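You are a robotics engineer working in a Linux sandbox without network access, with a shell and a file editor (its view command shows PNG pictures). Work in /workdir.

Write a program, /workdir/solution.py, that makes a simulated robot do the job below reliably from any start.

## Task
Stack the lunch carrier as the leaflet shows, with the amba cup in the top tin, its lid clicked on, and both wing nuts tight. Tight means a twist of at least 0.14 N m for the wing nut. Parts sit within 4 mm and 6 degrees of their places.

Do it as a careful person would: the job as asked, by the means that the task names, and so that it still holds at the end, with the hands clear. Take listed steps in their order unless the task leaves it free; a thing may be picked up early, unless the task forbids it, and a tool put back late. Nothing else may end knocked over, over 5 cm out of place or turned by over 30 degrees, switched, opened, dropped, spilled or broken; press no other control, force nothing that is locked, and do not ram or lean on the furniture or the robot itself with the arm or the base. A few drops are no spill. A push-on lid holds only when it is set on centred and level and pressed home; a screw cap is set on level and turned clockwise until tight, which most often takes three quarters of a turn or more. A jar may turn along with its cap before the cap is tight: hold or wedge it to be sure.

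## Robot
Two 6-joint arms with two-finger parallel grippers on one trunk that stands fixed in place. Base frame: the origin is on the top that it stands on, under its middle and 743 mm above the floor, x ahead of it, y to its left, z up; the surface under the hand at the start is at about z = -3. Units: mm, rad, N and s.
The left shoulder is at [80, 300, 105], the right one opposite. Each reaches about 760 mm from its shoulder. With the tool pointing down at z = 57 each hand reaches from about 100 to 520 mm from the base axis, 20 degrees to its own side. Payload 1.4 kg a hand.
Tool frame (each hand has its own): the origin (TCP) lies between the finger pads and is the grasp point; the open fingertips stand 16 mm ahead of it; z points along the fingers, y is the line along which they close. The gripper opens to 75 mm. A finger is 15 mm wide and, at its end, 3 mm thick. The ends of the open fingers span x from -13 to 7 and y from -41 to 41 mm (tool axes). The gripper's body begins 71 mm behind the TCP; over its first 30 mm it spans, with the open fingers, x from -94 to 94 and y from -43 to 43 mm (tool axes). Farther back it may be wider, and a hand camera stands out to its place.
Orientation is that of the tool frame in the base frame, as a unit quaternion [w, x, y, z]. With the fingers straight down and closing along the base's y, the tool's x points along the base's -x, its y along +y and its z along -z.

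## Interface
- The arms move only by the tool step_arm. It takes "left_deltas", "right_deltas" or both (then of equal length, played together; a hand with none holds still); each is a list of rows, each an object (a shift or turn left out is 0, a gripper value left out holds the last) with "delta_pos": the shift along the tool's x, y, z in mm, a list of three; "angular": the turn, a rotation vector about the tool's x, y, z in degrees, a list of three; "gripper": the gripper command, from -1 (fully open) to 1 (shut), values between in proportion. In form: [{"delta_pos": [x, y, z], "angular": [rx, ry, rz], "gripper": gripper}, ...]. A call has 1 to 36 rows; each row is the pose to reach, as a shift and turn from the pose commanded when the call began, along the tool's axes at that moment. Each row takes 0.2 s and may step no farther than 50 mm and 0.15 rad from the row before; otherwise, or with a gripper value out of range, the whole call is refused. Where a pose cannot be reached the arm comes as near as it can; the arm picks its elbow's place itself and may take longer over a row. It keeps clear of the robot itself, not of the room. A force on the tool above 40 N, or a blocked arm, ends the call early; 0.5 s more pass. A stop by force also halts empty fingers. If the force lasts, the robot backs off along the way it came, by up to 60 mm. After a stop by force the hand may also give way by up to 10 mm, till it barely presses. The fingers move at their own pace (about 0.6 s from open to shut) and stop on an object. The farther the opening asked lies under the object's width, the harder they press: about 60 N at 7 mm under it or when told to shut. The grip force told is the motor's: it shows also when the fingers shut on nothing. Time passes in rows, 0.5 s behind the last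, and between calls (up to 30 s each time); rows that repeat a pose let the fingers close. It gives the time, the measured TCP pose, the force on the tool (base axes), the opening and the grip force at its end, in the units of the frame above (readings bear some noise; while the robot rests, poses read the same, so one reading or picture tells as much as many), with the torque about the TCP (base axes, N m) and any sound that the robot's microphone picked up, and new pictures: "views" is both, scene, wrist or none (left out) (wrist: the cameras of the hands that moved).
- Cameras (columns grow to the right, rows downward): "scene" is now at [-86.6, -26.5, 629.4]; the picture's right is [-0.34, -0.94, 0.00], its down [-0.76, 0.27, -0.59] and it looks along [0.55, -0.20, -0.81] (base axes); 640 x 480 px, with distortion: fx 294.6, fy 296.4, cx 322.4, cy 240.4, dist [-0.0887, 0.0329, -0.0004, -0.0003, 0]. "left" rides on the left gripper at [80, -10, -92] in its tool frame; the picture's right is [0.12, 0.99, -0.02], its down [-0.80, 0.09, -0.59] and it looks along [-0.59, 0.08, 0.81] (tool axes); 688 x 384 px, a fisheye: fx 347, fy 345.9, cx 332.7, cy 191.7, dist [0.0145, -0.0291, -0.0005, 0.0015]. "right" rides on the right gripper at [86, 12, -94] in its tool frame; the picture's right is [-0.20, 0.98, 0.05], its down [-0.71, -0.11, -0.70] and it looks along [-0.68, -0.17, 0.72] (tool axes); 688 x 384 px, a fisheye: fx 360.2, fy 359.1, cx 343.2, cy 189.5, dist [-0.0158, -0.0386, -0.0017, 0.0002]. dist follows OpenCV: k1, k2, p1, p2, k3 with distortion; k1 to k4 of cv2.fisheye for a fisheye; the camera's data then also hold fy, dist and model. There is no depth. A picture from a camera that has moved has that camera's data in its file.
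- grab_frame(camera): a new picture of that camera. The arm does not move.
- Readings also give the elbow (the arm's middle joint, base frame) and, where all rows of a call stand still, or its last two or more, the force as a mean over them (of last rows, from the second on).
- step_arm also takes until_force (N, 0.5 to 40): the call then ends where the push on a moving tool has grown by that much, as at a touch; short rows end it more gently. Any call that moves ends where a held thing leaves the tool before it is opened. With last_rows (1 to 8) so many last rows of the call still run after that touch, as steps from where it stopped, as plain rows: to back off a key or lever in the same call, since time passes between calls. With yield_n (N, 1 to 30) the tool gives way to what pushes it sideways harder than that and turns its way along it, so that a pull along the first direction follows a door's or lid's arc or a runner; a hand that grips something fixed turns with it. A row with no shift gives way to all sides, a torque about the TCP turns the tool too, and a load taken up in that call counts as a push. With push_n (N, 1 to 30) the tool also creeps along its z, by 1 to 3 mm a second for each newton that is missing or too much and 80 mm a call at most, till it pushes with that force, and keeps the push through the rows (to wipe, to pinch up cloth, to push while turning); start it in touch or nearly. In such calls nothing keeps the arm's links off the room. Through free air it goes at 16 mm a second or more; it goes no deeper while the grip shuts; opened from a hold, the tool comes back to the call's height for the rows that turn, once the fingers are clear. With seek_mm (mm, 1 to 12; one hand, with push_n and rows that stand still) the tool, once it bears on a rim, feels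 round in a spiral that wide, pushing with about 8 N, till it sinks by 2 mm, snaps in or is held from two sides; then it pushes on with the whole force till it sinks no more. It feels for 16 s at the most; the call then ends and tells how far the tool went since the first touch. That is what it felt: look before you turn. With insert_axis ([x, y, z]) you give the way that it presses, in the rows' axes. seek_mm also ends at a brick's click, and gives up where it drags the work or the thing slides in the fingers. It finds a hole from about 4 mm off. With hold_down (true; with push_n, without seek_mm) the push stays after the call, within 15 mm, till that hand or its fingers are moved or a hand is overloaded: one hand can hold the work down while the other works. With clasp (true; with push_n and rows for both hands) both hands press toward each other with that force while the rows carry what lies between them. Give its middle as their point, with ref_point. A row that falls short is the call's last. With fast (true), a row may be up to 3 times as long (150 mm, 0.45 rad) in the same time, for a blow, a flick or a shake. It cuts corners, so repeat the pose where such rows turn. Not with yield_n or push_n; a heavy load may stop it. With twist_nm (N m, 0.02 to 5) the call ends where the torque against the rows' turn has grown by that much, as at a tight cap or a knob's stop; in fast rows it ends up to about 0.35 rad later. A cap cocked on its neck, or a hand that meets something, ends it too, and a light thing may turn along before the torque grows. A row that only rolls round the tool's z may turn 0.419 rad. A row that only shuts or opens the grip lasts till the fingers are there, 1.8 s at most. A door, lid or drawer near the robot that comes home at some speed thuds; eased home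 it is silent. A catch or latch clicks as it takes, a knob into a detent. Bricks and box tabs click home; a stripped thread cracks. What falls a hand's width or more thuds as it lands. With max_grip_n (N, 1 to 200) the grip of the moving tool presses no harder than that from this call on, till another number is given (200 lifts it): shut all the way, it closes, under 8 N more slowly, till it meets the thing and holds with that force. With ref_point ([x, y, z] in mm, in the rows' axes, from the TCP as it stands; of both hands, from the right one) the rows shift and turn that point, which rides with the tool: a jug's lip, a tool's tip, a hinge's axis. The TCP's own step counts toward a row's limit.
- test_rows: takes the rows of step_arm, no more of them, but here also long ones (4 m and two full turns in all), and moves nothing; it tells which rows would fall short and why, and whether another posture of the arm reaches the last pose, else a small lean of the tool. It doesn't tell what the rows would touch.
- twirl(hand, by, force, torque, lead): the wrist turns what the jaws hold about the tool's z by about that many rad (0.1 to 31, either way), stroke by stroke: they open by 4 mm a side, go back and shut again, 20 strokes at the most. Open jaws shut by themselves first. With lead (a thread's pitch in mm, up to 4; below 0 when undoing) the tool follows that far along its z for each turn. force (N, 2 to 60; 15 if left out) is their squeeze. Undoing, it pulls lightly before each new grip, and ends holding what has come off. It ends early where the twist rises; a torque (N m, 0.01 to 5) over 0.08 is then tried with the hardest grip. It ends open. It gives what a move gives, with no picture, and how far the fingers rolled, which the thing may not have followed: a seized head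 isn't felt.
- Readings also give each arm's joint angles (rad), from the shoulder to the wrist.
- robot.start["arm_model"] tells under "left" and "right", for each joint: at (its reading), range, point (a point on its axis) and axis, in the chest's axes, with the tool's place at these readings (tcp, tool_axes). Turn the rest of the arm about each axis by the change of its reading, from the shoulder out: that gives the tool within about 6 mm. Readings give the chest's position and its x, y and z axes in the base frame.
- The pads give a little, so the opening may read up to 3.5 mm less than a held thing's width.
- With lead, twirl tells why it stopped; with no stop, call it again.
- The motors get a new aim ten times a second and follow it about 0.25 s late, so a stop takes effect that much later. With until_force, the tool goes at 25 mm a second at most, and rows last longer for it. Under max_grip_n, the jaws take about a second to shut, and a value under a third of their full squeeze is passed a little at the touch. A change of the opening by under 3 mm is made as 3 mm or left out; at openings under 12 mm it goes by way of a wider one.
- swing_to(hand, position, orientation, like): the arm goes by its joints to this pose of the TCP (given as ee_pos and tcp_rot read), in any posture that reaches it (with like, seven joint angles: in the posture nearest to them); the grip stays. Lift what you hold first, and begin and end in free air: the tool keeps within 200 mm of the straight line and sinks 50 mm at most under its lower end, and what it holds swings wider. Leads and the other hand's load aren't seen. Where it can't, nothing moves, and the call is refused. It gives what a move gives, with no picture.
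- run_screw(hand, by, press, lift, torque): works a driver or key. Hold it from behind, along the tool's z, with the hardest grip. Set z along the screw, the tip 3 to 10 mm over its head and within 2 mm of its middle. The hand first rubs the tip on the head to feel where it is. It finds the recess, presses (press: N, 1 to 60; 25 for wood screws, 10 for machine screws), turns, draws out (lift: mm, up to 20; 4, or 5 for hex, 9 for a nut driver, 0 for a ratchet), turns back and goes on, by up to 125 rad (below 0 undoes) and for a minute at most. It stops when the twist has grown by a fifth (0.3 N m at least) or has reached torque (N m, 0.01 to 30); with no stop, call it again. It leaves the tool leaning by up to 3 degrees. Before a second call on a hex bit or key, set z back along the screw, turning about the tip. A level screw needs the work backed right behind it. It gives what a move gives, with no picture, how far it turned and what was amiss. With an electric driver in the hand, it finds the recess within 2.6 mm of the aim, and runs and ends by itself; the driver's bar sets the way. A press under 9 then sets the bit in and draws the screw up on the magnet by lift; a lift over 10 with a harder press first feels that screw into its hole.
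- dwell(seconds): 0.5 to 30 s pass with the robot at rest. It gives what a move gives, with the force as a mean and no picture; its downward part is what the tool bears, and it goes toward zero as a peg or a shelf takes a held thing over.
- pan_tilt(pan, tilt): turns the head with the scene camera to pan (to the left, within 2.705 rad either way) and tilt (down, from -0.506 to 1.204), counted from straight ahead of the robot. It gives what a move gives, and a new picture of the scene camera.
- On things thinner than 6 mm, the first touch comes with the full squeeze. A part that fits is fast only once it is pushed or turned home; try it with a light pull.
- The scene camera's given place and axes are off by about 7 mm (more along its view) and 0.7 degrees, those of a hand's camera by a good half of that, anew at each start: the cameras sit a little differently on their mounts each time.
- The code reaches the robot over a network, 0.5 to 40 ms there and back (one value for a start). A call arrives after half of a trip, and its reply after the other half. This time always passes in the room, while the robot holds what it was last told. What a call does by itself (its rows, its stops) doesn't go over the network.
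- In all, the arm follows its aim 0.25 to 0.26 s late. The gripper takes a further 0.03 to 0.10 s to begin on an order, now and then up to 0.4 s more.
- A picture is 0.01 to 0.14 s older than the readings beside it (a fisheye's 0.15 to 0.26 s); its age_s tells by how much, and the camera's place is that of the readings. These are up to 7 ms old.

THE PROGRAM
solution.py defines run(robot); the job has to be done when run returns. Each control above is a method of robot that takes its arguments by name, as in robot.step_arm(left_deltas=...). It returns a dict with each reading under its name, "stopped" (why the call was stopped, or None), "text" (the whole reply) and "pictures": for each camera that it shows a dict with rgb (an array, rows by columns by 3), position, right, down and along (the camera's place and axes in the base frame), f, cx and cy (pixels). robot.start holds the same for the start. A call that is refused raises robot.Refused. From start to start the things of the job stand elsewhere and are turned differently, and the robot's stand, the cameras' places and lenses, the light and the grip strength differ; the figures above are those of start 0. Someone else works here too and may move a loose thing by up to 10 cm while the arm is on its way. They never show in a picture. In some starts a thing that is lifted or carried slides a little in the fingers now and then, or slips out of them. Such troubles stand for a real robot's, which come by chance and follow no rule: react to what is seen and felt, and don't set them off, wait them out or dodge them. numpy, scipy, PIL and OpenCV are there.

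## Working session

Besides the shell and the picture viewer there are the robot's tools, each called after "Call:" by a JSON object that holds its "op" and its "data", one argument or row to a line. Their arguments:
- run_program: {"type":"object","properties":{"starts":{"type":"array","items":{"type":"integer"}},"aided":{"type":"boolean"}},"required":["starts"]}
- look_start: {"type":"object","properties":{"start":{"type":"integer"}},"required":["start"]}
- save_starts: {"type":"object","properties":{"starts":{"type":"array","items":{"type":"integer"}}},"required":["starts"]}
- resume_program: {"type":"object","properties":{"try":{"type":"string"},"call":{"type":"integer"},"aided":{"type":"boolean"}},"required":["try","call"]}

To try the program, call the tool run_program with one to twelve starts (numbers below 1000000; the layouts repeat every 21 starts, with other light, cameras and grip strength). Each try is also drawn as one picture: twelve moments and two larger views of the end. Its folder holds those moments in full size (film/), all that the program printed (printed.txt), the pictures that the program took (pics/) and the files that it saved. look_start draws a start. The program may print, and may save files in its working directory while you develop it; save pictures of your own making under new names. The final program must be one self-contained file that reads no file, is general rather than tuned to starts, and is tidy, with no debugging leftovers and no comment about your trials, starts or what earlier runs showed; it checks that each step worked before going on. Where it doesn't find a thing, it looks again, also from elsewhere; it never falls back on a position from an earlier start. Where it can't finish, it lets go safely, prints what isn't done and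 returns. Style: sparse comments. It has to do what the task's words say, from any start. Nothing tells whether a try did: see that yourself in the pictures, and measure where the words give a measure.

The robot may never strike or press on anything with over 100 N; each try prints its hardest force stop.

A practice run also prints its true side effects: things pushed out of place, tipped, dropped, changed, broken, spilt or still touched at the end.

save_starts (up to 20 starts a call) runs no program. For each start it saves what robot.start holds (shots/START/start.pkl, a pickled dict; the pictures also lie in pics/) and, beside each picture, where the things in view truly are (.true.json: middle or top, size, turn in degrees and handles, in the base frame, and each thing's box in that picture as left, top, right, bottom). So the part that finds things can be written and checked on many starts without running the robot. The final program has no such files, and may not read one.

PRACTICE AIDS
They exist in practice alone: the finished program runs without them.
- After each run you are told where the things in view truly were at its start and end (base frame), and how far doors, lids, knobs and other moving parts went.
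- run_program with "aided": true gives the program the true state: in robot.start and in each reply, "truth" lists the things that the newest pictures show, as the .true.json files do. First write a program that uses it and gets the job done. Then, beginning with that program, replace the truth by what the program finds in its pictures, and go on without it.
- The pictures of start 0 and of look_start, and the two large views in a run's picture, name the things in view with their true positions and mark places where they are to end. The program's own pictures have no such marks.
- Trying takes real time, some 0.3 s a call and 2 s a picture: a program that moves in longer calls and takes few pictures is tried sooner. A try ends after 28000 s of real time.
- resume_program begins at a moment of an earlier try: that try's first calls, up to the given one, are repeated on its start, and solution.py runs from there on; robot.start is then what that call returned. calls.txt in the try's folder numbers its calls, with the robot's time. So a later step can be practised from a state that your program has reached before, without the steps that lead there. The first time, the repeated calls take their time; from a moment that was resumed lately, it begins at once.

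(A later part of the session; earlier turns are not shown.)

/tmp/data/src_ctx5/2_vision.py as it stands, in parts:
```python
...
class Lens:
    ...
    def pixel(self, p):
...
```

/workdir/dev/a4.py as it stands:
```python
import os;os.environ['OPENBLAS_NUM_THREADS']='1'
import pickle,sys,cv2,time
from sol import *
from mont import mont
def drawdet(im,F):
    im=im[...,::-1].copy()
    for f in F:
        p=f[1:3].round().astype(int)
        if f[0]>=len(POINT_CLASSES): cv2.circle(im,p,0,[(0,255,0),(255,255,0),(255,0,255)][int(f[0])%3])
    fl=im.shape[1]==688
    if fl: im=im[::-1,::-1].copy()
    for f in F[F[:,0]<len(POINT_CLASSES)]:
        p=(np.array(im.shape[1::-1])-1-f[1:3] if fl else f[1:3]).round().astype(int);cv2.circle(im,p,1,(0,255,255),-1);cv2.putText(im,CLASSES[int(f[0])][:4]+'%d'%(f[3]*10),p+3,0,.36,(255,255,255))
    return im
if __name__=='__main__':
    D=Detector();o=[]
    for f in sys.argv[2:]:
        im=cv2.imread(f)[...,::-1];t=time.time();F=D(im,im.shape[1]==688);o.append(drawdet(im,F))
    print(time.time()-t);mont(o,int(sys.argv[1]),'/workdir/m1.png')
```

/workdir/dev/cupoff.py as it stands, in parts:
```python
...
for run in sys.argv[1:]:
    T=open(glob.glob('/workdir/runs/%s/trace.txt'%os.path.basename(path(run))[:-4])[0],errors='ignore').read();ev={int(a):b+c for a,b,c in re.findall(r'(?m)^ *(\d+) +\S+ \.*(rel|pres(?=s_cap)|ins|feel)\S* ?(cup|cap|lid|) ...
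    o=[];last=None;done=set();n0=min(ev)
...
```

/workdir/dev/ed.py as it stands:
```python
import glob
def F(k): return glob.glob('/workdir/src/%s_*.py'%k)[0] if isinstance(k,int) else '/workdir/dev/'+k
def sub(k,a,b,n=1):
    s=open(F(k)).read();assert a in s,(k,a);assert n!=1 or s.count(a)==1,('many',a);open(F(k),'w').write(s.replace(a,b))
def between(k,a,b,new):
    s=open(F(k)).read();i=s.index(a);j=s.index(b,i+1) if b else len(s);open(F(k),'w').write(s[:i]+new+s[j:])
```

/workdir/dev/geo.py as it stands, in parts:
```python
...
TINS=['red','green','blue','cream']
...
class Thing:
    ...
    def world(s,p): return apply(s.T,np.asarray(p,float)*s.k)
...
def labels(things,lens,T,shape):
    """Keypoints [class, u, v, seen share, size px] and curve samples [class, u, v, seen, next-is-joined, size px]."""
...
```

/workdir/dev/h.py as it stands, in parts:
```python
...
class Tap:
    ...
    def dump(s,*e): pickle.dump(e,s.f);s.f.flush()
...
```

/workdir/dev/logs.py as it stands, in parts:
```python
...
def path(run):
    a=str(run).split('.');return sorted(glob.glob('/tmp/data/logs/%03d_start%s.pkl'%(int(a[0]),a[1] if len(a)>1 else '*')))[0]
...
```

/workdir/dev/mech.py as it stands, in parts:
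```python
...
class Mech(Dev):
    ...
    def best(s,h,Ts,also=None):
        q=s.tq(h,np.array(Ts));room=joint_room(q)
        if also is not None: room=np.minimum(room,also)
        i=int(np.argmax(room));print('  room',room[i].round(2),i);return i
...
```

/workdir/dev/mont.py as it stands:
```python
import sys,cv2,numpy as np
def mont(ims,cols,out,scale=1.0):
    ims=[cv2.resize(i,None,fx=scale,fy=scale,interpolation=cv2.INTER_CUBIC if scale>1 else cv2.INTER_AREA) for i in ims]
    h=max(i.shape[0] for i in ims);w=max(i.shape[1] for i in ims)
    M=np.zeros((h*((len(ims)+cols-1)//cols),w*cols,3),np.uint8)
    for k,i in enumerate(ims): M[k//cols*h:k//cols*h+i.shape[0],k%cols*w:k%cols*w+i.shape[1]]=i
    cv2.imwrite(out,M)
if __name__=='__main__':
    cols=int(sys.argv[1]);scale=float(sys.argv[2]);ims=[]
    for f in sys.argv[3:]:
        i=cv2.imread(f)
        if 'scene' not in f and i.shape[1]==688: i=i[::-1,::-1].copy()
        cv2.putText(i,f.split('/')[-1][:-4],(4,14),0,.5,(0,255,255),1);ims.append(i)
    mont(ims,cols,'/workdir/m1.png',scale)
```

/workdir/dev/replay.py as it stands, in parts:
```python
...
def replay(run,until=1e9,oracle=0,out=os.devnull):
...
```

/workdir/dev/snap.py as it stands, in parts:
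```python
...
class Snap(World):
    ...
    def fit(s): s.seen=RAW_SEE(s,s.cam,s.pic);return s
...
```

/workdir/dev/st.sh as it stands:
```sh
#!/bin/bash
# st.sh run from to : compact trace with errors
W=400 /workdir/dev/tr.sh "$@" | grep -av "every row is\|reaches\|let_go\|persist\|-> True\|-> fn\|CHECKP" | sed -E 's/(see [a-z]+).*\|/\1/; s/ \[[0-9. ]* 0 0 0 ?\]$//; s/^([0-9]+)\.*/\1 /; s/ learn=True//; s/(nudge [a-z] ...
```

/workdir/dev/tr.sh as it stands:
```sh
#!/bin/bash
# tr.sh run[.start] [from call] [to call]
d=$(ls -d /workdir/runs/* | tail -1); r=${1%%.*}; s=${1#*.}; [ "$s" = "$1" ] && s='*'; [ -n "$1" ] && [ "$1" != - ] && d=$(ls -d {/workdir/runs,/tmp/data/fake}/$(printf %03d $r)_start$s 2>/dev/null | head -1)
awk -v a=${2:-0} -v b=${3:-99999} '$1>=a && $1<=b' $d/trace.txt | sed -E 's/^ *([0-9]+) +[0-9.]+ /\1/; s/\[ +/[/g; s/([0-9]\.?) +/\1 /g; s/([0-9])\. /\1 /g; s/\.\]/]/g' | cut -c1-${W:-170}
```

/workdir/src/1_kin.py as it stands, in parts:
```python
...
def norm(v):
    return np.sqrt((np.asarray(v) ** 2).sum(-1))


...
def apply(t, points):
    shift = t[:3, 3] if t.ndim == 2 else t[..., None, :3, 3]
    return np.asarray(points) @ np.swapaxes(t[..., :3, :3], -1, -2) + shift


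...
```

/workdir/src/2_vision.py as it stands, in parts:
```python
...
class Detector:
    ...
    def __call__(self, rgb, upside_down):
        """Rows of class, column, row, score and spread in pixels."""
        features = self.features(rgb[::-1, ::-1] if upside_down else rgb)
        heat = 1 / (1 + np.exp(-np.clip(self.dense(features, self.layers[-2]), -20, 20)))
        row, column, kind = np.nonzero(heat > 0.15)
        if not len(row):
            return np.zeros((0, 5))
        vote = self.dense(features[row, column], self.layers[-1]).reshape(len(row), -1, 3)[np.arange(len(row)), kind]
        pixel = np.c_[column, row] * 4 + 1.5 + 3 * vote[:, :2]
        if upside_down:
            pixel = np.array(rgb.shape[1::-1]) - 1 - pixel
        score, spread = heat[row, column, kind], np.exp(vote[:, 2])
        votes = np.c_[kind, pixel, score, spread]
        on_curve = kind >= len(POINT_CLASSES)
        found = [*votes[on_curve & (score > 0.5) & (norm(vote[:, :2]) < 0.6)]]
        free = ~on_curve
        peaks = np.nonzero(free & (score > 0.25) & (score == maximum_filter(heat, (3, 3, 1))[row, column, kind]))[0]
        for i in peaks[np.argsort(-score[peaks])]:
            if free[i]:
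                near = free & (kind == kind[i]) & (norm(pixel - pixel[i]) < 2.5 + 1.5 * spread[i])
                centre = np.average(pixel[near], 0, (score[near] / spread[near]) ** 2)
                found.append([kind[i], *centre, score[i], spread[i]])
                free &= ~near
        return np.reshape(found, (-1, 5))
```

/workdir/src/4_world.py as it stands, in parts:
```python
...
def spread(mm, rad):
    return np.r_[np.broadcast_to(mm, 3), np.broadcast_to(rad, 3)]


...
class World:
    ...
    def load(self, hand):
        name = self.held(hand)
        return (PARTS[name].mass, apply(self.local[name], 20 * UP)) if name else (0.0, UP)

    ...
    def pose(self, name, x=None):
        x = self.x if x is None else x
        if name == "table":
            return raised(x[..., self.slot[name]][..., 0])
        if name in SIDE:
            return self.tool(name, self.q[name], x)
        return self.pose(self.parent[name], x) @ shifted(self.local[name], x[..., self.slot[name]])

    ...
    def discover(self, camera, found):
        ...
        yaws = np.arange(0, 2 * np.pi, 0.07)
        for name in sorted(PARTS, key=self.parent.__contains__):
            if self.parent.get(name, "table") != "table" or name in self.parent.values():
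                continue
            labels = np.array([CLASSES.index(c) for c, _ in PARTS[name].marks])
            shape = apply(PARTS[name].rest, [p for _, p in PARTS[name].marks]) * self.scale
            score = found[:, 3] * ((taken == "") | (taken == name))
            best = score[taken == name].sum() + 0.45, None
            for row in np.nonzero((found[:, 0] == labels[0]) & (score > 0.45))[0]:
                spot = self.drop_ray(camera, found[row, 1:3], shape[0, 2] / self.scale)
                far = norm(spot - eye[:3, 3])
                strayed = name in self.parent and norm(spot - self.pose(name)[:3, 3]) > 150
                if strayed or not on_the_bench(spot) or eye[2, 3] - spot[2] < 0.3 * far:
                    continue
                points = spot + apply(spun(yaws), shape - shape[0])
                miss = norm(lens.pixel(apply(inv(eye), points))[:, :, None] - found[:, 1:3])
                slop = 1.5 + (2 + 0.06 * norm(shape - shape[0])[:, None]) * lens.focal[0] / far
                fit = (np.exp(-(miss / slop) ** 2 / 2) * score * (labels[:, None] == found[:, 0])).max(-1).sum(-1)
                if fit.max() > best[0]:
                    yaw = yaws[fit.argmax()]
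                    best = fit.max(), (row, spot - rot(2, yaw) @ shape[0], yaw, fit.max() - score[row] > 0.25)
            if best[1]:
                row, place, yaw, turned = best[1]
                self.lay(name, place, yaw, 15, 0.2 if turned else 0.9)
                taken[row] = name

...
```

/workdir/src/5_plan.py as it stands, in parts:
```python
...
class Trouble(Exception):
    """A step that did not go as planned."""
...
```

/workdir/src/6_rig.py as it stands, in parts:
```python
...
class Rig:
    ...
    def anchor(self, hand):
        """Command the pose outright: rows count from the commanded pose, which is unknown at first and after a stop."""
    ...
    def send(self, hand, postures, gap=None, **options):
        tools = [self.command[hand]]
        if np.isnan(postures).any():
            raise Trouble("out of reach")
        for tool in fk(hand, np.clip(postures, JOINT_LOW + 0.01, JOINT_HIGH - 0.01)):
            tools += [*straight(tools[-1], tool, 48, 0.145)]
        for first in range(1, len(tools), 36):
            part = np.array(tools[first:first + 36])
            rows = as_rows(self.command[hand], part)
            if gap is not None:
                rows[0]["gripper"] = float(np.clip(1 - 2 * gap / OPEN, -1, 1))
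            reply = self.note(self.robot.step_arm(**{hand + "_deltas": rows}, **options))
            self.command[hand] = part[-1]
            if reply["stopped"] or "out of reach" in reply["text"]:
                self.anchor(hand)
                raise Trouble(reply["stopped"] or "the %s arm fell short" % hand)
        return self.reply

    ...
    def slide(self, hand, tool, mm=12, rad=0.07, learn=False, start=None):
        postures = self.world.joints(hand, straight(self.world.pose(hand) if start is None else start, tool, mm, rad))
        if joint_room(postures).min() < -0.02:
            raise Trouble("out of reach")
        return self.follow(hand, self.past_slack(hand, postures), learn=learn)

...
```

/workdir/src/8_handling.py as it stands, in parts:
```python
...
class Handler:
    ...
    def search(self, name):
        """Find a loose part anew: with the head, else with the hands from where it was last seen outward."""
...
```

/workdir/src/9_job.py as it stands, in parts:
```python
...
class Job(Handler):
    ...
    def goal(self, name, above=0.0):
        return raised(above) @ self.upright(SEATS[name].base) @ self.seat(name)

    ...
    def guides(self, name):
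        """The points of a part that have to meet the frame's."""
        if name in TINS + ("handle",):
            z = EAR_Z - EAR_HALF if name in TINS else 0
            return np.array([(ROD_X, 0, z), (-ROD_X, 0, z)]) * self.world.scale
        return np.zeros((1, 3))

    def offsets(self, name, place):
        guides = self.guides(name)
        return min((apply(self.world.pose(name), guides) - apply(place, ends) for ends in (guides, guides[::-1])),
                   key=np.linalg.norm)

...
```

View /workdir/m1.png

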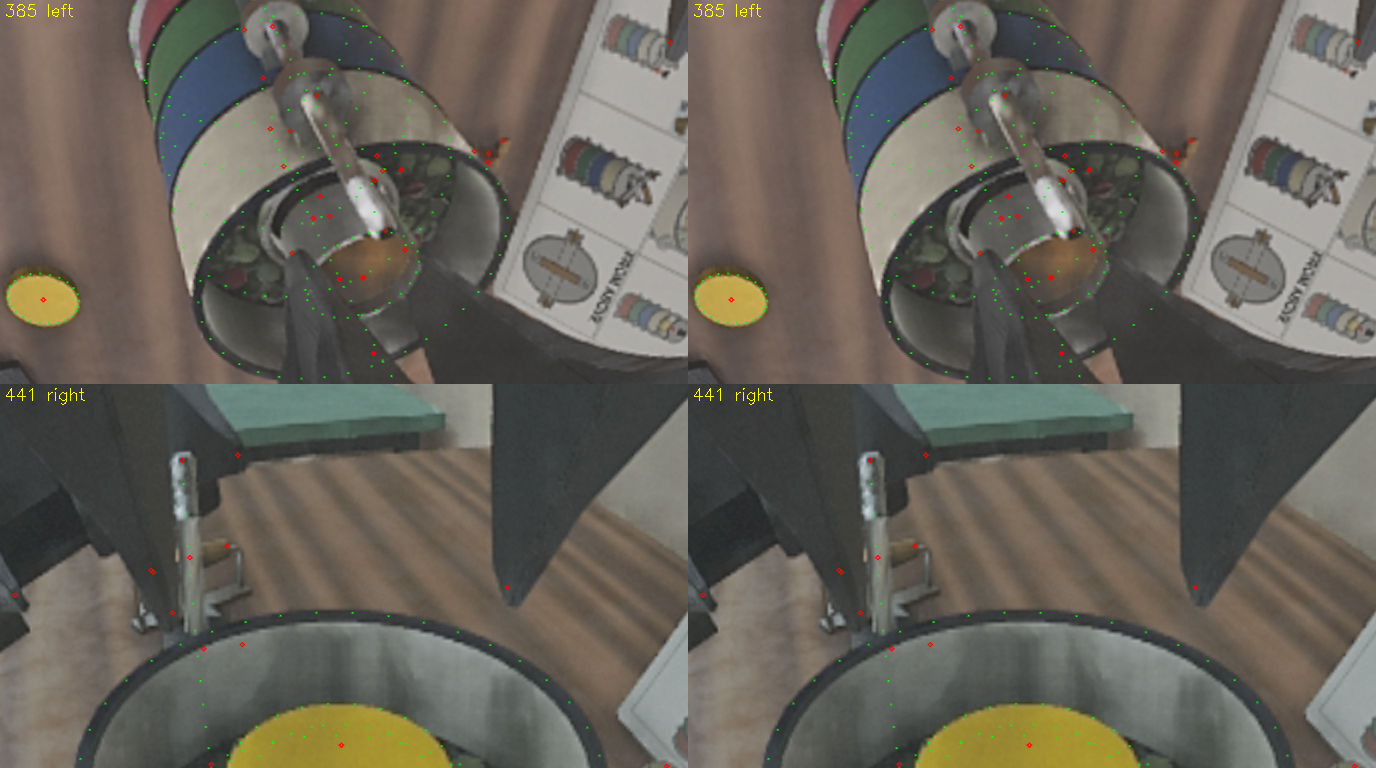

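```bash
cd /workdir/dev; cat > rele.py <<'EOF'
"""rele.py RUN: per insertion, the error of part against frame at each attempt, and how well holder/helper saw it"""
import sys,glob,re,numpy as np
for f in sorted(glob.glob('/workdir/runs/%03d_start*/trace.txt'%int(sys.argv[1]))):
    o=[];name=None;seen={}
    for l in open(f,errors='ignore'):
        m=re.match(r' *(\d+) +\S+ \.*insert (second nut|\w+) (\w+)',l)
        if m: name,hand=m[2],m[3];new=1
        m=re.search(r'see (left|right) (.*)\|(.*)',l)
        if m and name:
            s=re.search(name[:5]+r':(\S+)',m[2]);seen[m[1]==hand]=s[1] if s else '0';E={a.strip():np.array(b.split(),float) for a,b in re.findall(r'([a-z ]+)\[(.*?)\]',m[3])}
        if name and re.search('slide.*mm=3',l) and name in E and 'frame' in E and new and name[:2] in sys.argv[2:]:
            d=E[name]-E['frame'];o.append('%s@%s %.1f,%.1f,%.0f/%.1f (%s %s)'%(name[:2],l.split()[0],*d,seen.get(True),seen.get(False)));new=0
    print(f.split('start')[1].split('/')[0],' | '.join(o))
EOF
python3 rele.py 30 nu se; W=80 ./st.sh 30.46 176 200;  W=80 ./st.sh 30.50 822 843
```

```text
43 nu@643 0.0,-0.2,-0/-0.3 (2.5 1.9) | nu@755 1.3,1.3,-0/-3.9 (3.0 0) | se@1231 -0.1,-0.5,-2/1.1 (2.1 0)
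44 nu@649 2.6,1.8,2/-0.8 (2.6 0) | se@1105 -1.9,-0.8,0/14.9 (2.3 1.6) | se@1284 -2.9,-1.8,1/2.7 (2.6 1.5) | se@1433 -2.0,-1.3,-0/-2.2 (2.5 0.5)
46 nu@597 4.5,3.0,2/1.8 (2.3 0) | se@1054 -0.9,-2.1,-0/1.7 (2.8 0.9)
48 nu@718 2.6,-1.6,0/1.0 (2.9 0) | se@1239 0.6,2.2,0/-0.4 (2.4 0)
50 
51 
53 nu@976 0.3,1.2,0/2.0 (2.1 0.5) | se@1405 4.4,-1.6,1/1.3 (2.6 0)
54 nu@555 4.9,-0.6,1/0.1 (2.6 0) | se@984 2.2,2.8,1/-1.7 (2.2 0)
55 nu@692 0.1,-2.4,-1/-0.5 (2.8 0) | se@1119 2.2,3.0,3/-1.1 (3.0 0)
57 nu@802 -0.5,1.3,-1/-1.7 (2.5 0) | se@1335 5.7,0.0,1/-6.1 (3.0 0)
176 see R frame[-3.4 -0.9 -0.4 0.4] red[-3.5 -1.3 -0.4 -0.4];176 slide L T[252 28 149]/137 mm=6;178 see L frame[-3.7 -0.1 -0.4 -0.8] red[-2.9 -1.2 -0.4 -0.7];179 see R frame[-3.6 -0.3 -0.3 -0.3] red[-3.4 -1.3 -0.3 -0.6];179 slide L T[254 28 124]/138 mm=6;181 see L frame[-4.5 -1.4 -0.2 -0.1] red[-2.9 -2 -0.7 -1.4];182 see R frame[-4.6 -1.8 -0.1 0.7] red[-3.7 -2 0.3 -1.7];182 slide L T[255 27 98]/139 mm=6;184 see L frame[-5.3 -1.1 -0.1 -0.1] red[-3.9 -2.1 -0.6 -1.5];185 see R frame[-5.4 -1.8 -0.1 1.2] red[-4.3 -2.3 -0.6 -1.9];185 slide L T[255 26 73]/141 mm=6;187 see L frame[-5.1 -0.5 -0.3 -1.1] red[-4.3 -2 -0.4 -2.1];188 see R frame[-4.8 -1.5 -0.3 0.3] red[-4.5 -2.3 -0.5 -2.3];188 slide L T[257 26 50]/143 mm=6;190 see L frame[-3.3 -1.4 -0.2 1.4] red[-3.5 -1.8 0.1 -2 ];191 see R frame[-3.5 -1.3 -0.1 0.7] red[-3.6 -1.9 0.1 -2 ];191 slide L T[259 25 44]/144 mm=6;193 see L frame[-4.3 -1.5 0.3 -0.6] red[-3.5 -1.9 0.1 -2.5];194 see R frame[-4.2 -2.1 0.3 -0 ] red[-3.5 -2.1 0 -2.5];194 release red L frame;195 jaws L 20.9;196  -> 21;196 withdraw L [0 0 1];196 slide L T[259 25 86]/144;198 see L frame[-5 -1.4 -0.5 -0.3] red[-2.3 -1.9 -0.3 -1.9];199 see R frame[-5 -1.7 -0.5 0.2] red[-2 -2 -0.5 -1.8];199 sits red;199  -> False;199 TROUBLE the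 red does not sit in its place;199 recover;199 travel L T[250 480 230]/-137 rest=1;200 travel R T[250 -480 230]/137 rest=1;
822 see L frame[0.5 -0.2 -2.5 0.1] blue[5.2 8.4 -1.5 10.2];822 slide R T[264 47 200]/-124 mm=6;824 see R frame[0.7 -0.4 -2.4 0.9] blue[5.2 8.7 -1.9 9.8];825 see L frame[0.6 -0.2 -2.3 0.2] blue[4.2 6.9 -1.6 8.8];825 slide R T[265 48 176]/-123 mm=6;827 see R frame[1 0.1 -2.4 0.2] blue[5.1 7.4 -1.4 9 ];828 see L frame[0.5 -0.5 -2.3 -0 ] blue[1.3 1.9 -0.6 4.9];828 slide R T[267 49 151]/-119 mm=6;830 see R frame[-0.1 -0.1 -2.2 -1 ] blue[0.6 3.5 -1.2 6.9];831 see L frame[0.1 -0.6 -2.1 -0.3] blue[-1.1 1.5 -0.9 8 ];831 slide R T[270 48 130]/-120 mm=6;833 see R frame[0.4 -0.4 -2 -1.2] blue[-1.6 3.1 -1.1 8.9];834 see L frame[0.7 -0.8 -2 -0.3] blue[-1.7 2.3 -0.9 9.1];834 slide R T[272 47 124]/-120 mm=6;836 see R frame[-0.6 -0.6 -1.8 -0.4] blue[-2 2.8 -1.3 9.5];837 see L frame[-0.2 -1 -1.8 0.5] blue[-2.1 2.1 -1.1 9.8];837 release blue R frame;838 jaws R 21;839  -> 21.1;839 withdraw R [0 0 1];839 slide R T[278 44 169]/-120;841 see R frame[-0.2 -1.6 -2 -0.3] blue[1.6 0.4 -1.7 8.6];842 see L frame[-0.4 -1.7 -2 -0.3] blue[0.1 -0.3 -1.3 8.3];842 sits blue;842  -> False;842 TROUBLE the blue does not sit in its place;842 recover;842 travel L T[250 480 230]/-137 rest=1;843 travel R T[250 -480 230]/137 rest=1;
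```

```bash
cd /workdir/dev; W=300 ./tr.sh 30.50 700 825 | grep -a "see \|JUMP\|-> True\|feel\|insert\|travel" | sed -E 's/\.*see ([lrs])[a-z]* .*(blue:[0-9.]+).*\| frame\[[^]]*\]/\1 \2/; s/\.*see ([lrs]).*\| frame\[[^]]*\]/\1 none/; s/blue//g' | awk 'NR<22 || NR%5==0 || /JUMP|True/' | cut -c1-50 | tr '\n' ';'; python3 view.py 030.50 2 md 733 735 821 822
```

```text
700s :4.3 [0.1 0.2 -0.8 -0.1];701.... -> True;701....travel right T[201 -161 80]/-67 25;703r :3.2 [-0.2 0.4 -0.9 0.5];705r :3.1 [-0.5 0.8 -0.9 0.8];707r :2.9 [-0.4 0.9 -0.9 1 ];709r :2.8 [-0.6 1 -0.9 0.8];711r :2.8 [-0.7 1.1 -0.9 0.8];713r :2.9 [-0.8 1.2 -0.9 0.8];715r :3.0 [-0.8 1.3 -0.9 0.8];718r :2.7 [-0.2 2.6 -1.2 2.8];720r :2.8 [-0.3 2 -0.9 1.5];721s :2.6 [-0.1 0.7 -0.5 0.4];721..insert  right;721....travel right T[266 49 248]/-119;723s :0.9 [0.6 -2.2 -2.5 1.8];724r :3.1 [1.7 -0 -2.8 1.2];724.....go_and_see left [[326.5 -37.5 209.8] [300.;724......travel left T[273 195 262]/123 75;726r :3.1 [2 0.5 -3.1 0.6];727l :0.7 [1.7 0.4 -3 1.6];733l :0.5 [2.6 2.5 -5.2 3.2];741r :1.5 [3.9 4.7 -4.8 3.8];748l :0.8 [3.3 7.7 -4 5.8];756r :1.9 [3.2 9.6 -3.9 5.7];763l :0.3 [2.1 10.8 -2.7 5.8];772r :2.0 [1.8 16 -3.7 7.3];778r :1.5 [5 12.5 4.7 10.1];785l :0.7 [5.9 11.6 3.7 11 ];793r :1.6 [7.1 10.5 2.2 10.5];800l :0.7 [7.5 10.5 0.8 10.3];808r :2.0 [6.8 9.7 -0.6 10.4];815l :1.4 [6.4 8.9 -1.9 9.8];822... -> True;
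```

View /workdir/m1.png

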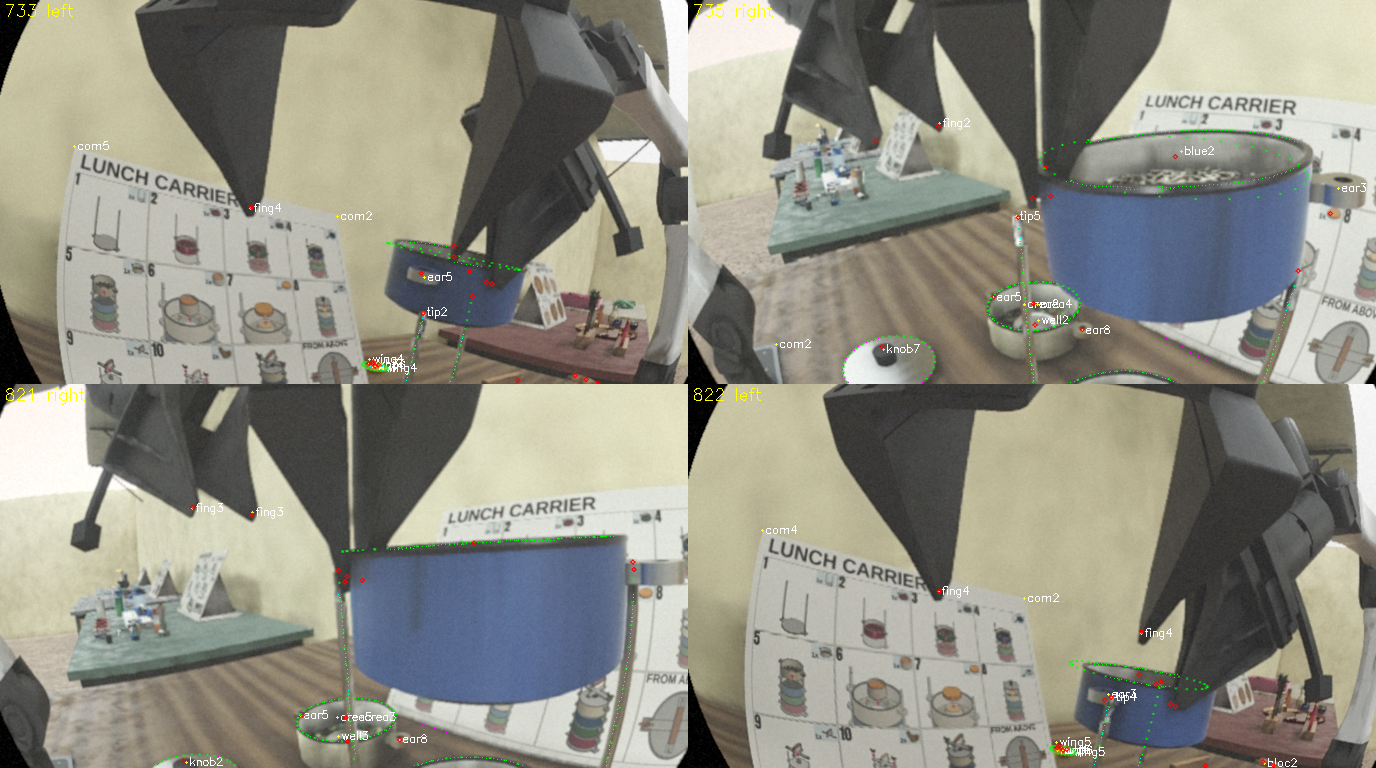

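```bash
cd /workdir/dev; cat train.py | cut -c1-330; grep -n "^CH\|^SPEC\|^C=\|^LAYERS\|SIZE" net.py | head -8 | cut -c1-200; cat /tmp/data/label30.log; tail -1 ../train_d.log; lscpu | grep -i "model name\|flags" | cut -c1-60; lscpu | grep -o "avx[0-9a-z_]*\|amx[a-z_0-9]*" | tr '\n' ' '; which gcc cc clang tcc g++ as ld
```

```text
import os;os.environ['OPENBLAS_NUM_THREADS']='1'
import sys,glob,pickle,time,cv2,multiprocessing as mp
from net import *
from scipy.spatial import cKDTree
cv2.setNumThreads(1)
WD=float(os.environ.get("WD",.2));EVERY=float(os.environ.get("EVERY",240))
MH=int(os.environ.get('MH',1));OW=float(os.environ.get('OW',1))
BN=int(os.environ.get('BN',0));HL=float(os.environ.get('HL',1));MB=8 if BN else 4
N=192;n=N//4;CELL=np.stack(np.meshgrid(np.arange(n),np.arange(n)),-1).reshape(-1,2)*4+1.5
PW=np.array([1.5,1.5,1.5,1.5,1.5,2,1,1.5,2,2,1,1,2,2,2,2.5,1.5,2.5,.25,.5,.3])
def targets(K,C):
    t=np.zeros((n*n,NO),F4);w=np.ones((n*n,NO),F4);w[:,NP:]=.3;O=[np.zeros((0,5))]
    K=K[(K[:,3]>.1)&(K[:,1:3]>-25).all(1)&(K[:,1:3]<N+25).all(1)]
    for c in np.unique(K[:,0]).astype(int):
        k=K[K[:,0]==c];sg=np.clip(.12*k[:,4],2.2,7);v=k[:,None,1:3]-CELL;d=np.sqrt((v*v).sum(-1));pos=(k[:,3]>.35)&(k[:,1:3]>-1).all(1)&(k[:,1:3]<N).all(1)
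        if (~pos).any(): w[(d[~pos]<np.where(k[:,3]==.25,np.maximum(k[:,4],8),2.6*sg)[~pos,None]).any(0),c]=0
        if pos.any():
            v,d,sg=v[pos],d[pos],sg[pos];i=d.argmin(0);a=np.arange(n*n);dd=d[i,a];s=sg[i];t[:,c]=np.exp(-np.maximum(dd-1.2,0)**2/2/s**2);m=dd<2.5*s;w[m,c]=(2.2/s[m])**1.3
            j=np.nonzero(dd<np.maximum(4.2,1.2*s))[0];O.append(np.c_[j,np.full(len(j),c),v[i[j],j],1.6/np.maximum(np.bincount(i[j])[i[j]],3)])
    if len(C)>1:
        ins=((C[:,1:3]>-40)&(C[:,1:3]<N+40)).all(1);j=np.nonzero((C[:-1,4]>0)&(C[:-1,0]==C[1:,0])&(ins[:-1]|ins[1:])&(C[:-1,3]+C[1:,3]>0))[0]
        for c in np.unique(C[j,0]).astype(int):
            i=j[C[j,0]==c];a=C[i,1:3];e=C[i+1,1:3]-a;L=np.linalg.norm(e,axis=1)+1e-6;m=np.minimum(L//2+1,40).astype(int);r=np.repeat(np.arange(len(i)),m)
            P=a[r]+e[r]*((np.arange(len(r))-np.repeat(np.cumsum(m)-m,m)+.5)/m[r])[:,None];d,q=cKDTree(P).query(CELL,distance_upper_bound=7);x=np.nonzero(d<7)[0];q=q[x];u=(e/L[:,None])[r[q]]
            v=P[q]-CELL[x];al=(v*u).sum(1);v-=u*np.clip(al,-1.2,1.2)[:,None];d=np.linalg.norm(v,axis=1);good=(C[i,3]+C[i+1,3]==2)[r[q]]
            t[x,NP+c]=np.exp(-np.maximum(d-1,0)**2/2/1.9**2);w[x[~good],NP+c]=0;g=good&(d<3.3);O.append(np.c_[x[g],np.full(g.sum(),NP+c),v[g],np.full(g.sum(),.05)])
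    return t,w,np.concatenate(O)
class Feed:
    def __init__(s,seed,real):
        s.rng=np.random.default_rng(seed);s.real=real;s.buf=[];s.t=0;z=s.rng.normal(size=(600,600,3)).astype(F4);s.noise=[]
        for b in(.01,.5,.8,1.2):
            for mono in(0,.6,1.5):
                x=cv2.GaussianBlur(z+mono*z[::-1,::-1,:1],(0,0),b);s.noise.append(x/x.std())
    def fill(s):
        rng=s.rng;U=rng.uniform
        if time.time()>s.t: s.files=[glob.glob('/tmp/data/%s/*.lab'%d) for d in('syn','real')];s.t=time.time()+120
        real=len(s.files[1])>0 and rng.random()<s.real;f=s.files[int(real)];f=f[rng.integers(len(f))]
        try: K,C=pickle.load(open(f,'rb'));im=np.load(f[:-3]+'npy')
        except Exception: return
        H,W=im.shape[:2];mean=im[::4,::4].mean();vis=K[(K[:,3]>.35)&(K[:,1:3]>0).all(1)&(K[:,1:3]<[W,H]).all(1)]
        for _ in range(3):
            if len(vis) and rng.random()<.85: p=PW[vis[:,0].astype(int)]*np.clip(vis[:,4]/8,.6,2);c=vis[rng.choice(len(vis),p=p/p.sum()),1:3]+U(-75,75,2)
            else: c=U(0,1,2)*[W,H]
            c=np.clip(c,70,[W-70,H-70]);z=np.exp(U(-.25,.25));a=(np.pi if W==688 else 0)+(rng.normal()*.2 if rng.random()<.75 or W==640 else U(0,6.3))
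            A=z*np.array([[np.cos(a),-np.sin(a)],[np.sin(a),np.cos(a)]])*[rng.choice([-1,1]),1]
            if rng.random()<.3: A=np.diag([rng.choice([-1.,1]),-1 if W==688 else 1]);z=1
            b=(N-1)/2-A@c
            if z==1: b=b.round()
            x=cv2.warpAffine(im,np.c_[A,b],(N,N),flags=cv2.INTER_CUBIC).astype(F4);q=.5 if real else 1
            sat=U(1-.4*q,1.2);x=cv2.transform(x/F4(mean),((sat*np.eye(3)+(1-sat)/3+rng.normal(size=(3,3))*.015)*np.exp(rng.normal(size=(3,1))*.045)).astype(F4))
            x=cv2.pow(np.maximum(x,0),float(np.exp(rng.normal()*.16*q)));x*=cv2.resize(np.exp(rng.normal(size=(5,5))*U(0,.14*q)).astype(F4),(N,N),interpolation=cv2.INTER_CUBIC)[...,None]
            m=mean*np.exp(rng.normal()*.2*q);hz=U(0,.12*q);x=(x*F4(1-hz)+F4(hz))*F4(m)
            if not real or rng.random()<.4: x=cv2.GaussianBlur(x,(0,0),U(.25,1.2*q+.1))
            if not real or rng.random()<.5: i,j=rng.integers(400,size=2);x+=s.noise[rng.integers(12)][i:i+N,j:j+N]*F4(U(.6,2.3)**2*q)
            if rng.random()<.5*q: x+=(x-cv2.GaussianBlur(x,(0,0),U(.8,1.8)))*F4(U(0,1))
            x=np.clip(x,0,255).astype(np.uint8);k=K.copy();k[:,1:3]=K[:,1:3]@A.T+b;k[:,4]*=z;cc=C.copy();cc[:,1:3]=C[:,1:3]@A.T+b
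            s.buf.append((x,m*np.exp(rng.normal()*.08),k,cc))
    def get(s):
        while len(s.buf)<200: s.fill()
        x,m,k,c=s.buf.pop(s.rng.integers(len(s.buf)));return (2*np.sqrt(x.astype(F4)/F4(m+5))-2,*targets(k,c))
def ns(g):
    x=g/(np.linalg.norm(g)+1e-9);tr=x.shape[0]>x.shape[1]
    if tr: x=x.T
    for _ in range(5): a=x@x.T;x=3.4445*x+(-4.775*a+2.0315*a@a)@x
    return x.T if tr else x
def quantise(flat,levels):
    """-> integer codes and one step per column"""
    out={}
    for nm,w in views(flat).items():
        st=(np.sqrt((w[:-1]**2).mean(0))/(levels*(1 if w.size>9000 else 4))+1e-5).astype(np.float16);out[nm]=(np.clip(np.round(w[:-1]/st),-127,127),st)
    return out
def work(i,arrs,name,secs,lr0,real,t0,levels):
    flat,mom,var=[np.frombuffer(a,F4) for a in arrs];loc=flat.copy();net=Net(loc,BN);feed=Feed([i,int(t0)],real);g=np.zeros(SIZE,F4);D=views(g);W=views(flat);M=views(mom);V=views(var);acc=np.zeros(8);step=0;last=time.time();gn=None
    while (x:=(time.time()-t0)/secs)<1:
        loc[:]=flat;g[:]=0;B=2 if x<.15 else 4 if x<.75 else 6
        if levels:
            for nm,(q,st) in quantise(loc,levels).items(): net.W[nm][:-1]=q*st
        for _ in range(B*4//MB):
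            im,t,w,O=zip(*[feed.get() for _ in range(MB)]);o=net.forward(np.stack(im));t=np.concatenate(t);w=np.concatenate(w);O=np.concatenate([a+[k*n*n,0,0,0,0] for k,a in enumerate(O)])
            p=1/(1+np.exp(-np.clip(o,-20,20)));e=p-t;dh=w*e*(np.abs(e)+.08)*F4(2.5);cell,cls=O[:,0].astype(int),O[:,1].astype(int);y=net.offsets(cell,cls)
            er=y[:,:2]*3-O[:,2:4];r=np.sqrt((er*er).sum(1)+.02);b=np.exp(np.clip(y[:,2],-3,3));ww=O[:,4]/np.clip(b,.35,3)**.5
            do=np.c_[ww[:,None]*er/r[:,None]*1.5,O[:,4]*np.clip(1-r/b,-4,1)*.4];net.backward(dh,cell,cls,(OW*do).astype(F4),D);pt=cls<NP;l=w*e*e
            acc+=[l[:,:NP].sum(),(w*t*t)[:,:NP].sum(),l[:,NP:].sum(),(w*t*t)[:,NP:].sum(),(r*O[:,4])[pt].sum(),O[pt,4].sum(),r[~pt].sum(),(~pt).sum()]
        step+=1;g/=B;nr=np.linalg.norm(g);gn=nr if gn is None else .97*gn+.03*min(nr,3*gn);g*=min(1,1.5*gn/nr)/gn;lr=lr0*min(1,step/100,(1-x)/.7+.01);mom*=.93;mom+=.07*g;var*=.99;var+=.01*g*g
        for nm,w in W.items():
            ad=M[nm]/(np.sqrt(V[nm]/(1-.99**(2*step)))+1e-8)
            if MH or nm not in('heat','off'): ad[:-1]=ns(.93*M[nm][:-1]+.07*D[nm][:-1])*(.2*max(w.shape)**.5)
            w[:-1]*=1-lr*(WD if nm not in("heat","off","h") else WD/5);ad[-1]*=2 if BN else .5;ad*=HL if nm in('heat','off','h') else 1;w-=F4(lr)*ad
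        if i==0 and time.time()>last+EVERY: last=time.time();print('%.2f step %d heat %.3f curve %.3f pt %.2f cv %.2f'%(x,step,*(acc[::2]/acc[1::2])),flush=True);acc[:]=0;np.save('/workdir/nets/'+name+'_raw',flat);np.save('/workdir/nets/'+name,net.folded() if BN else flat)
    if i==0: np.save('/workdir/nets/'+name+'_raw',flat);np.save('/workdir/nets/'+name,net.folded() if BN else flat)
if __name__=='__main__':
    name,start,secs,lr,real,procs=sys.argv[1:7];levels=float(sys.argv[7]) if len(sys.argv)>7 else 0
    arrs=[mp.RawArray('f',SIZE) for _ in range(3)];flat=np.frombuffer(arrs[0],F4)
    if start=='-': init(flat)
    else: flat[:]=np.load('/workdir/nets/%s.npy'%start)
    P=[mp.Process(target=work,args=(i,arrs,name,float(secs),float(lr),float(real),time.time(),levels)) for i in range(int(procs))]
    [p.start() for p in P];[p.join() for p in P]
6:CH=[20,40,56,56,48];ENC=[1,2,2,2,1];DEC=[0,2,1,1];HID=80
17:S=shapes();SIZE=sum((a+1)*b for a,b in S.values())
106:    print(SIZE);flat=np.zeros(SIZE,F4);init(flat);N=Net(flat,True);rng=np.random.default_rng(1);im=rng.normal(size=(2,64,64,3)).astype(F4)
109:    g=np.zeros(SIZE,F4);L();N.backward(R,cell,cls,R2,views(g))
030.43 815 kept 474 bad 3
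030.44 851 kept 457 bad 4
030.46 611 kept 394 bad 9
030.48 711 kept 412 bad 6
0.46 step 12994 heat 0.589 curve 0.327 pt 2.05 cv 0.87bash: lscpu: command not found
bash: lscpu: command not found
which: no gcc in (/usr/local/sbin:/usr/local/bin:/usr/sbin:/usr/bin:/sbin:/bin)
which: no cc in (/usr/local/sbin:/usr/local/bin:/usr/sbin:/usr/bin:/sbin:/bin)
which: no clang in (/usr/local/sbin:/usr/local/bin:/usr/sbin:/usr/bin:/sbin:/bin)
which: no tcc in (/usr/local/sbin:/usr/local/bin:/usr/sbin:/usr/bin:/sbin:/bin)
which: no g++ in (/usr/local/sbin:/usr/local/bin:/usr/sbin:/usr/bin:/sbin:/bin)
which: no as in (/usr/local/sbin:/usr/local/bin:/usr/sbin:/usr/bin:/sbin:/bin)
which: no ld in (/usr/local/sbin:/usr/local/bin:/usr/sbin:/usr/bin:/sbin:/bin)
```

```bash
cd /workdir/dev; python3 rele.py 30 gr bl cr ha | sed -E 's/@[0-9]+//g; s/,-?[0-9]\//\//g' | cut -c1-330
```

```text
43 gr -0.4,0.4/-1.9 (2.5 1.4) | bl 2.2,0.9/-1.9 (1.8 2.9) | cr -0.1,1.3/0.1 (2.7 1.1) | ha -1.4,0.7/-0.8 (1.9 0.5)
44 gr 1.9,-1.4/-0.2 (2.6 0.4) | bl -0.1,-1.8/0.1 (2.9 1.8) | cr -1.4,-0.2/-0.9 (3.1 2.6) | ha -1.3,-0.5/-2.3 (1.9 1.7)
46 gr 2.5,-0.1/-1.6 (2.5 2.2) | bl -0.2,-1.1/-0.6 (2.8 2.3) | cr 0.2,0.0/-0.7 (2.8 3.6) | ha 0.4,1.4/-1.4 (1.5 1.7)
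48 gr -0.5,-1.2/-2.2 (2.4 1.5) | bl 1.7,-1.4/-1.0 (2.7 2.3) | cr 0.5,-1.1/-1.1 (3.0 2.4) | ha -2.2,1.6/3.0 (0.3 0.4)
50 gr 0.8,-0.7/-2.9 (2.6 1.4) | gr -7.9,6.7/-4.2 (2.4 2.6) | bl 0.4,1.3/2.0 (2.8 1.5) | bl 1.2,12.7/6.4 (2.0 0) | bl 1.8,-1.1/-1.8 (3.0 1.4) | cr 0.1,-0.9/1.0 (2.2 3.2) | ha -1.0,-0.1/0.3 (1.9 1.6)
51 gr 1.7,0.2/-1.2 (2.6 1.4) | gr -0.2,-0.8/-1.0 (2.4 2.2) | bl 1.9,-0.5/-1.4 (2.9 1.2) | bl 3.3,0.6/-1.8 (2.8 0) | cr 0.5,1.5/0.2 (2.6 2.4) | ha -1.7,1.0/-1.2 (2.0 0.7)
53 gr 1.8,0.4/2.9 (2.6 1.9) | gr -0.8,0.5/-0.2 (2.6 2.4) | bl 2.0,-1.0/-2.0 (2.9 2.6) | bl 0.3,0.7/1.8 (2.9 1.2) | cr -0.2,-1.3/-2.4 (2.9 1.9) | cr 0.0,1.9/1.3 (2.9 2.3) | ha 0.3,-0.1/-1.8 (1.6 0.9)
54 gr -0.4,-0.2/-1.0 (2.7 2.0) | bl 2.0,-0.7/-2.1 (3.1 1.1) | cr -1.2,0.0/-1.0 (2.9 2.4) | ha 0.0,0.2/1.0 (1.8 0.8)
55 gr -1.2,-0.1/-0.2 (2.4 2.0) | bl 1.5,-1.1/-2.0 (3.0 1.8) | cr -1.0,-0.3/-0.9 (3.0 3.4) | ha 0.5,0.4/-1.1 (1.8 0.4)
57 gr -2.0,0.0/-1.0 (2.6 1.5) | bl 2.8,1.2/2.7 (3.0 1.8) | bl -0.4,0.8/-0.4 (2.6 2.6) | cr 0.9,-3.0/-0.7 (3.0 2.0) | ha -0.1,0.6/2.2 (0.9 0.7)
```

```bash
cd /workdir/dev; cat /tmp/data/label30.log; pkill -f '[l]abel.py'; (nohup python3 label.py 030.50 030.51 030.54 030.55 > /tmp/data/label30.log 2>&1 &); cat > guide.py <<'EOF'
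"""guide.py RUNS: unaided replay against the oracle replay: error of the guides' offsets at the first three attempts of each insertion"""
from replay import *
import re
def marks(run):
    T=open(glob.glob('/workdir/runs/%s/trace.txt'%os.path.basename(path(run))[:-4])[0],errors='ignore');M={}
    for l in T:
        m=re.match(r' *(\d+) +\S+ \.*(insert|align) (second nut|\w+)',l)
        if m: name=m[3];k=0 if m[2]=='insert' else k+1;on=m[2]=='align'
        m=re.match(r' *(\d+) +\S+ \.*slide.*mm=3',l)
        if m and on:
            on=0
            if k<=2: M[int(m[1])]=name,k
    return M
def offs(run,M,oracle):
    o={}
    for n,job,e,seen in replay(run,max(M)+1,oracle):
        if n in M and M[n][0] in job.world.parent: name=M[n][0];o[n]=job.offsets(name,job.goal(name))[np.argsort(apply(job.world.pose(name),job.guides(name))[:,1])]
    return o
def errors(run,until=1e9):
    M=marks(run);f='/tmp/data/det/%s_guides.pkl'%run
    if not os.path.exists(f):
        o={}
        for n,job,e,seen in replay(run,max(M)+1,1):
            if n in M: name=M[n][0];o[n]=job.offsets(name,job.goal(name))[np.argsort(apply(job.world.pose(name),job.guides(name))[:,1])]
        pickle.dump(o,open(f,'wb'))
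    M={n:v for n,v in M.items() if n<until};T=pickle.load(open(f,'rb'));return [(n,*M[n],v-T[n]) for n,v in offs(run,M,0).items()]
if __name__=='__main__':
  for run in sys.argv[1:]:
    print(run,' '.join('%s@%d %s'%(name[:2],n,'/'.join('%.1f'%v for v in norm(d[:,:2]))) for n,name,k,d in errors(run) if k==1),flush=True)
EOF
python3 - <<'EOF'
from ed import *
sub(6,'''                self.anchor(hand)
                raise Trouble(reply''','''                for side in SIDE:
                    self.anchor(side)
                raise Trouble(reply''')
sub(2,'''        free = ~on_curve
''','''        free, family = ~on_curve, np.maximum(kind, len(TINS) - 1)
''')
sub(2,'''                near = free & (kind == kind[i]) & (norm(pixel - pixel[i]) < 2.5 + 1.5 * spread[i])''','''                near = free & (family == family[i]) & (norm(pixel - pixel[i]) < 2.5 + 1.5 * spread[i])''')
sub(4,'''np.nonzero((found[:, 0] == labels[0]) & (score > 0.45))[0]:''','''np.nonzero((found[:, 0] == labels[0]) & (score > 0))[0]:''')
sub(4,'''                if fit.max() > best[0]:''','''                if fit.max() > max(best[0], 1.2 * (score[row] < 0.45)):''')
EOF
W=80 ./st.sh 30.44 1225 1262; W=80 ./st.sh 30.48 419 426;  W=80 ./st.sh 30.43 556 562
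```

```text
030.43 815 kept 474 bad 3
030.44 851 kept 457 bad 4
030.46 611 kept 394 bad 9
030.48 711 kept 412 bad 6
1225 see L frame[2.3 1.2 -0.3 -1.6] second nut[0.7 0.6 -1.2 11 ];1226 see R frame[2.3 1.1 -0.3 -1.6] second nut[0.7 0.6 -1.1 11.1];1226 nudge L [-18.4 3 1 -0 0.1 0 ];1228 see L frame[2.3 1.1 -0.3 -1.6] second nut[0.7 0.5 -1.2 11 ];1229 see R frame[2.2 1.1 -0.3 -1.6] second nut[0.7 0.4 -1.1 11.1];1229 nudge L [-18.5 3 1 -0 0.1 0 ];1231 see L frame[2.2 1.1 -0.3 -1.6] second nut[0.7 0.4 -1.1 11 ];1232 see R frame[2.2 1.1 -0.3 -1.6] second nut[0.7 0.4 -1 11.1];1232 nudge L [-18.5 3.1 0.9 -0 0.1 0 ];1234 see L frame[2.2 1 -0.3 -1.6] second nut[0.6 0.3 -1.1 11.1];1235 see R frame[2.2 1 -0.3 -1.6] second nut[0.6 0.3 -1 11.1];1235 nudge L [-18.5 3.1 0.9 -0 0.1 0 ];1236 slide L T[363 112 202]/131 mm=3;1236 TROUBLE out of reach;1236 recover;1236 withdraw L [0 0 1] 16.9;1236 slide L T[380 108 230]/77;1237 travel R T[250 -480 230]/137 rest=1;1238 put_aside second nut L;1238 free_places second nut [390.5 89.2] 300;1238  -> A(300, 4, 4);1238 set_down second nut L T[417 133 -2]/77;1238 best_turn second nut L T[417 133 -2]/77 A(2, 4, 4) (0,25);1238  -> T[0 0 0]/0;1238 travel L T[431 135 41]/172;1240 see L frame[1.7 0.9 -0.4 -1.6] second nut[4.2 -2.1 -3.5 6.8];1240 slide L T[431 134 26]/173 mm=10;1242 see L frame[1.8 0.9 -0.4 -1.6] second nut[4.1 -2.4 -4 5.4];1242 slide L T[432 134 14]/174 mm=4;1243 release second nut L table;1244 jaws L 41.5;1245  -> 41.5;1245 withdraw L [0 0 1];1245 slide L T[428 139 60]/175;1247 see L frame[1.8 1 -0.4 -1.6] second nut[1.6 -0.7 -1.2 2.2];1247 travel L T[250 480 230]/-137 rest=1;1248 sweep;1248 gaze -1.15 0.95;1249 see scene frame[2.1 1.1 -0.4 -1.6] second nut[1.9 -0.6 -1.2 2.2];1249 gaze -0.4 0.95;1250 see scene frame[2.2 1.2 -0.4 -1.5]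 second nut[2.1 -0.5 -2.2 2.3];1250 gaze 0.4 0.95;1251 see scene frame[2.3 1.1 -0.5 -1.5] second nut[2 -0.4 -1.3 1.9];1251 gaze 1.15 0.95;1252 see scene frame[2.4 1.1 -0.5 -1.5] second nut[1.9 -0.1 -1.3 1.9];1252 locate second nut out of reach;1252 face [416.8 136.3 -2.2];1252 gaze 0.12 0.855;1253 see scene frame[2.5 1.1 -0.6 -1.5] second nut[2 -0.1 -1.3 2.1];1253 stack second nut;1253 take second nut {};1253 pick second nut L T[0 12 12]/-90;1254 travel L T[431 130 53]/163 45.5;1256 see L frame[2.5 1.2 -0.6 -1.5] second nut[1.9 0.1 -1.6 1.4];1256 slide L T[431 131 30]/162;1258 see L frame[2.5 1.2 -0.6 -1.5] second nut[1.7 0.3 -1.4 1 ];1258 slide L T[431 132 18]/162;1260 see L frame[2.5 1.2 -0.6 -1.5] second nut[1.7 0.1 -1.4 1.2];1260 close_in L fn (left);1260 slide L T[431 132 8]/162 5;1262 see L frame[2.5 1.3 -0.6 -1.5] second nut[1.5 0.2 -1.2 1.1];1262 nudge L [1.1 -2 -6.4 -0 0 -0 ];
420 see L cup[2.4 1.6 -0.1 0 ] frame[1.3 0.3 -0.4 0.6];420 slide L T[112 -145 40]/42;422 see L cup[2.5 1.6 -0 0 ] frame[1.3 0.3 -0.4 0.6];422 slide L T[109 -148 29]/43;423 ! step_arm  L hand out of reach, approached as far as the arm can: row 1 (ro;423 anchor L;424 TROUBLE the L arm fell short;424 recover;424 travel L T[250 480 230]/-137 rest=1;425 sweep;425 gaze -1.15 0.95;426 see scene cup[1.8 1.3 -0.1 0 ] frame[1.5 0.6 -0.5 0.6];426 gaze -0.4 0.95;
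556 see scene frame[-1.7 -1.3 0.4 0.1] handle[-1.5 -1.7 0.3 -0 ];556 stack handle;556 take handle {};556 pick handle R T[-0 -5 44]/-90;556 travel L T[250 480 230]/-137 rest=1;558 travel R T[139 -60 68]/-112 39.1;559 ! step_arm  R hand out of reach, approached as far as the arm can: row 12 (r;559 anchor R;560 TROUBLE the R arm fell short;560 recover;560 travel R T[250 -480 230]/137 rest=1;561 sweep;561 gaze -1.15 0.95;562 see scene frame[-1.6 -1.5 0.4 0.1] handle[-1.5 -1.7 0.2 -0 ];562 gaze -0.4 0.95;
```

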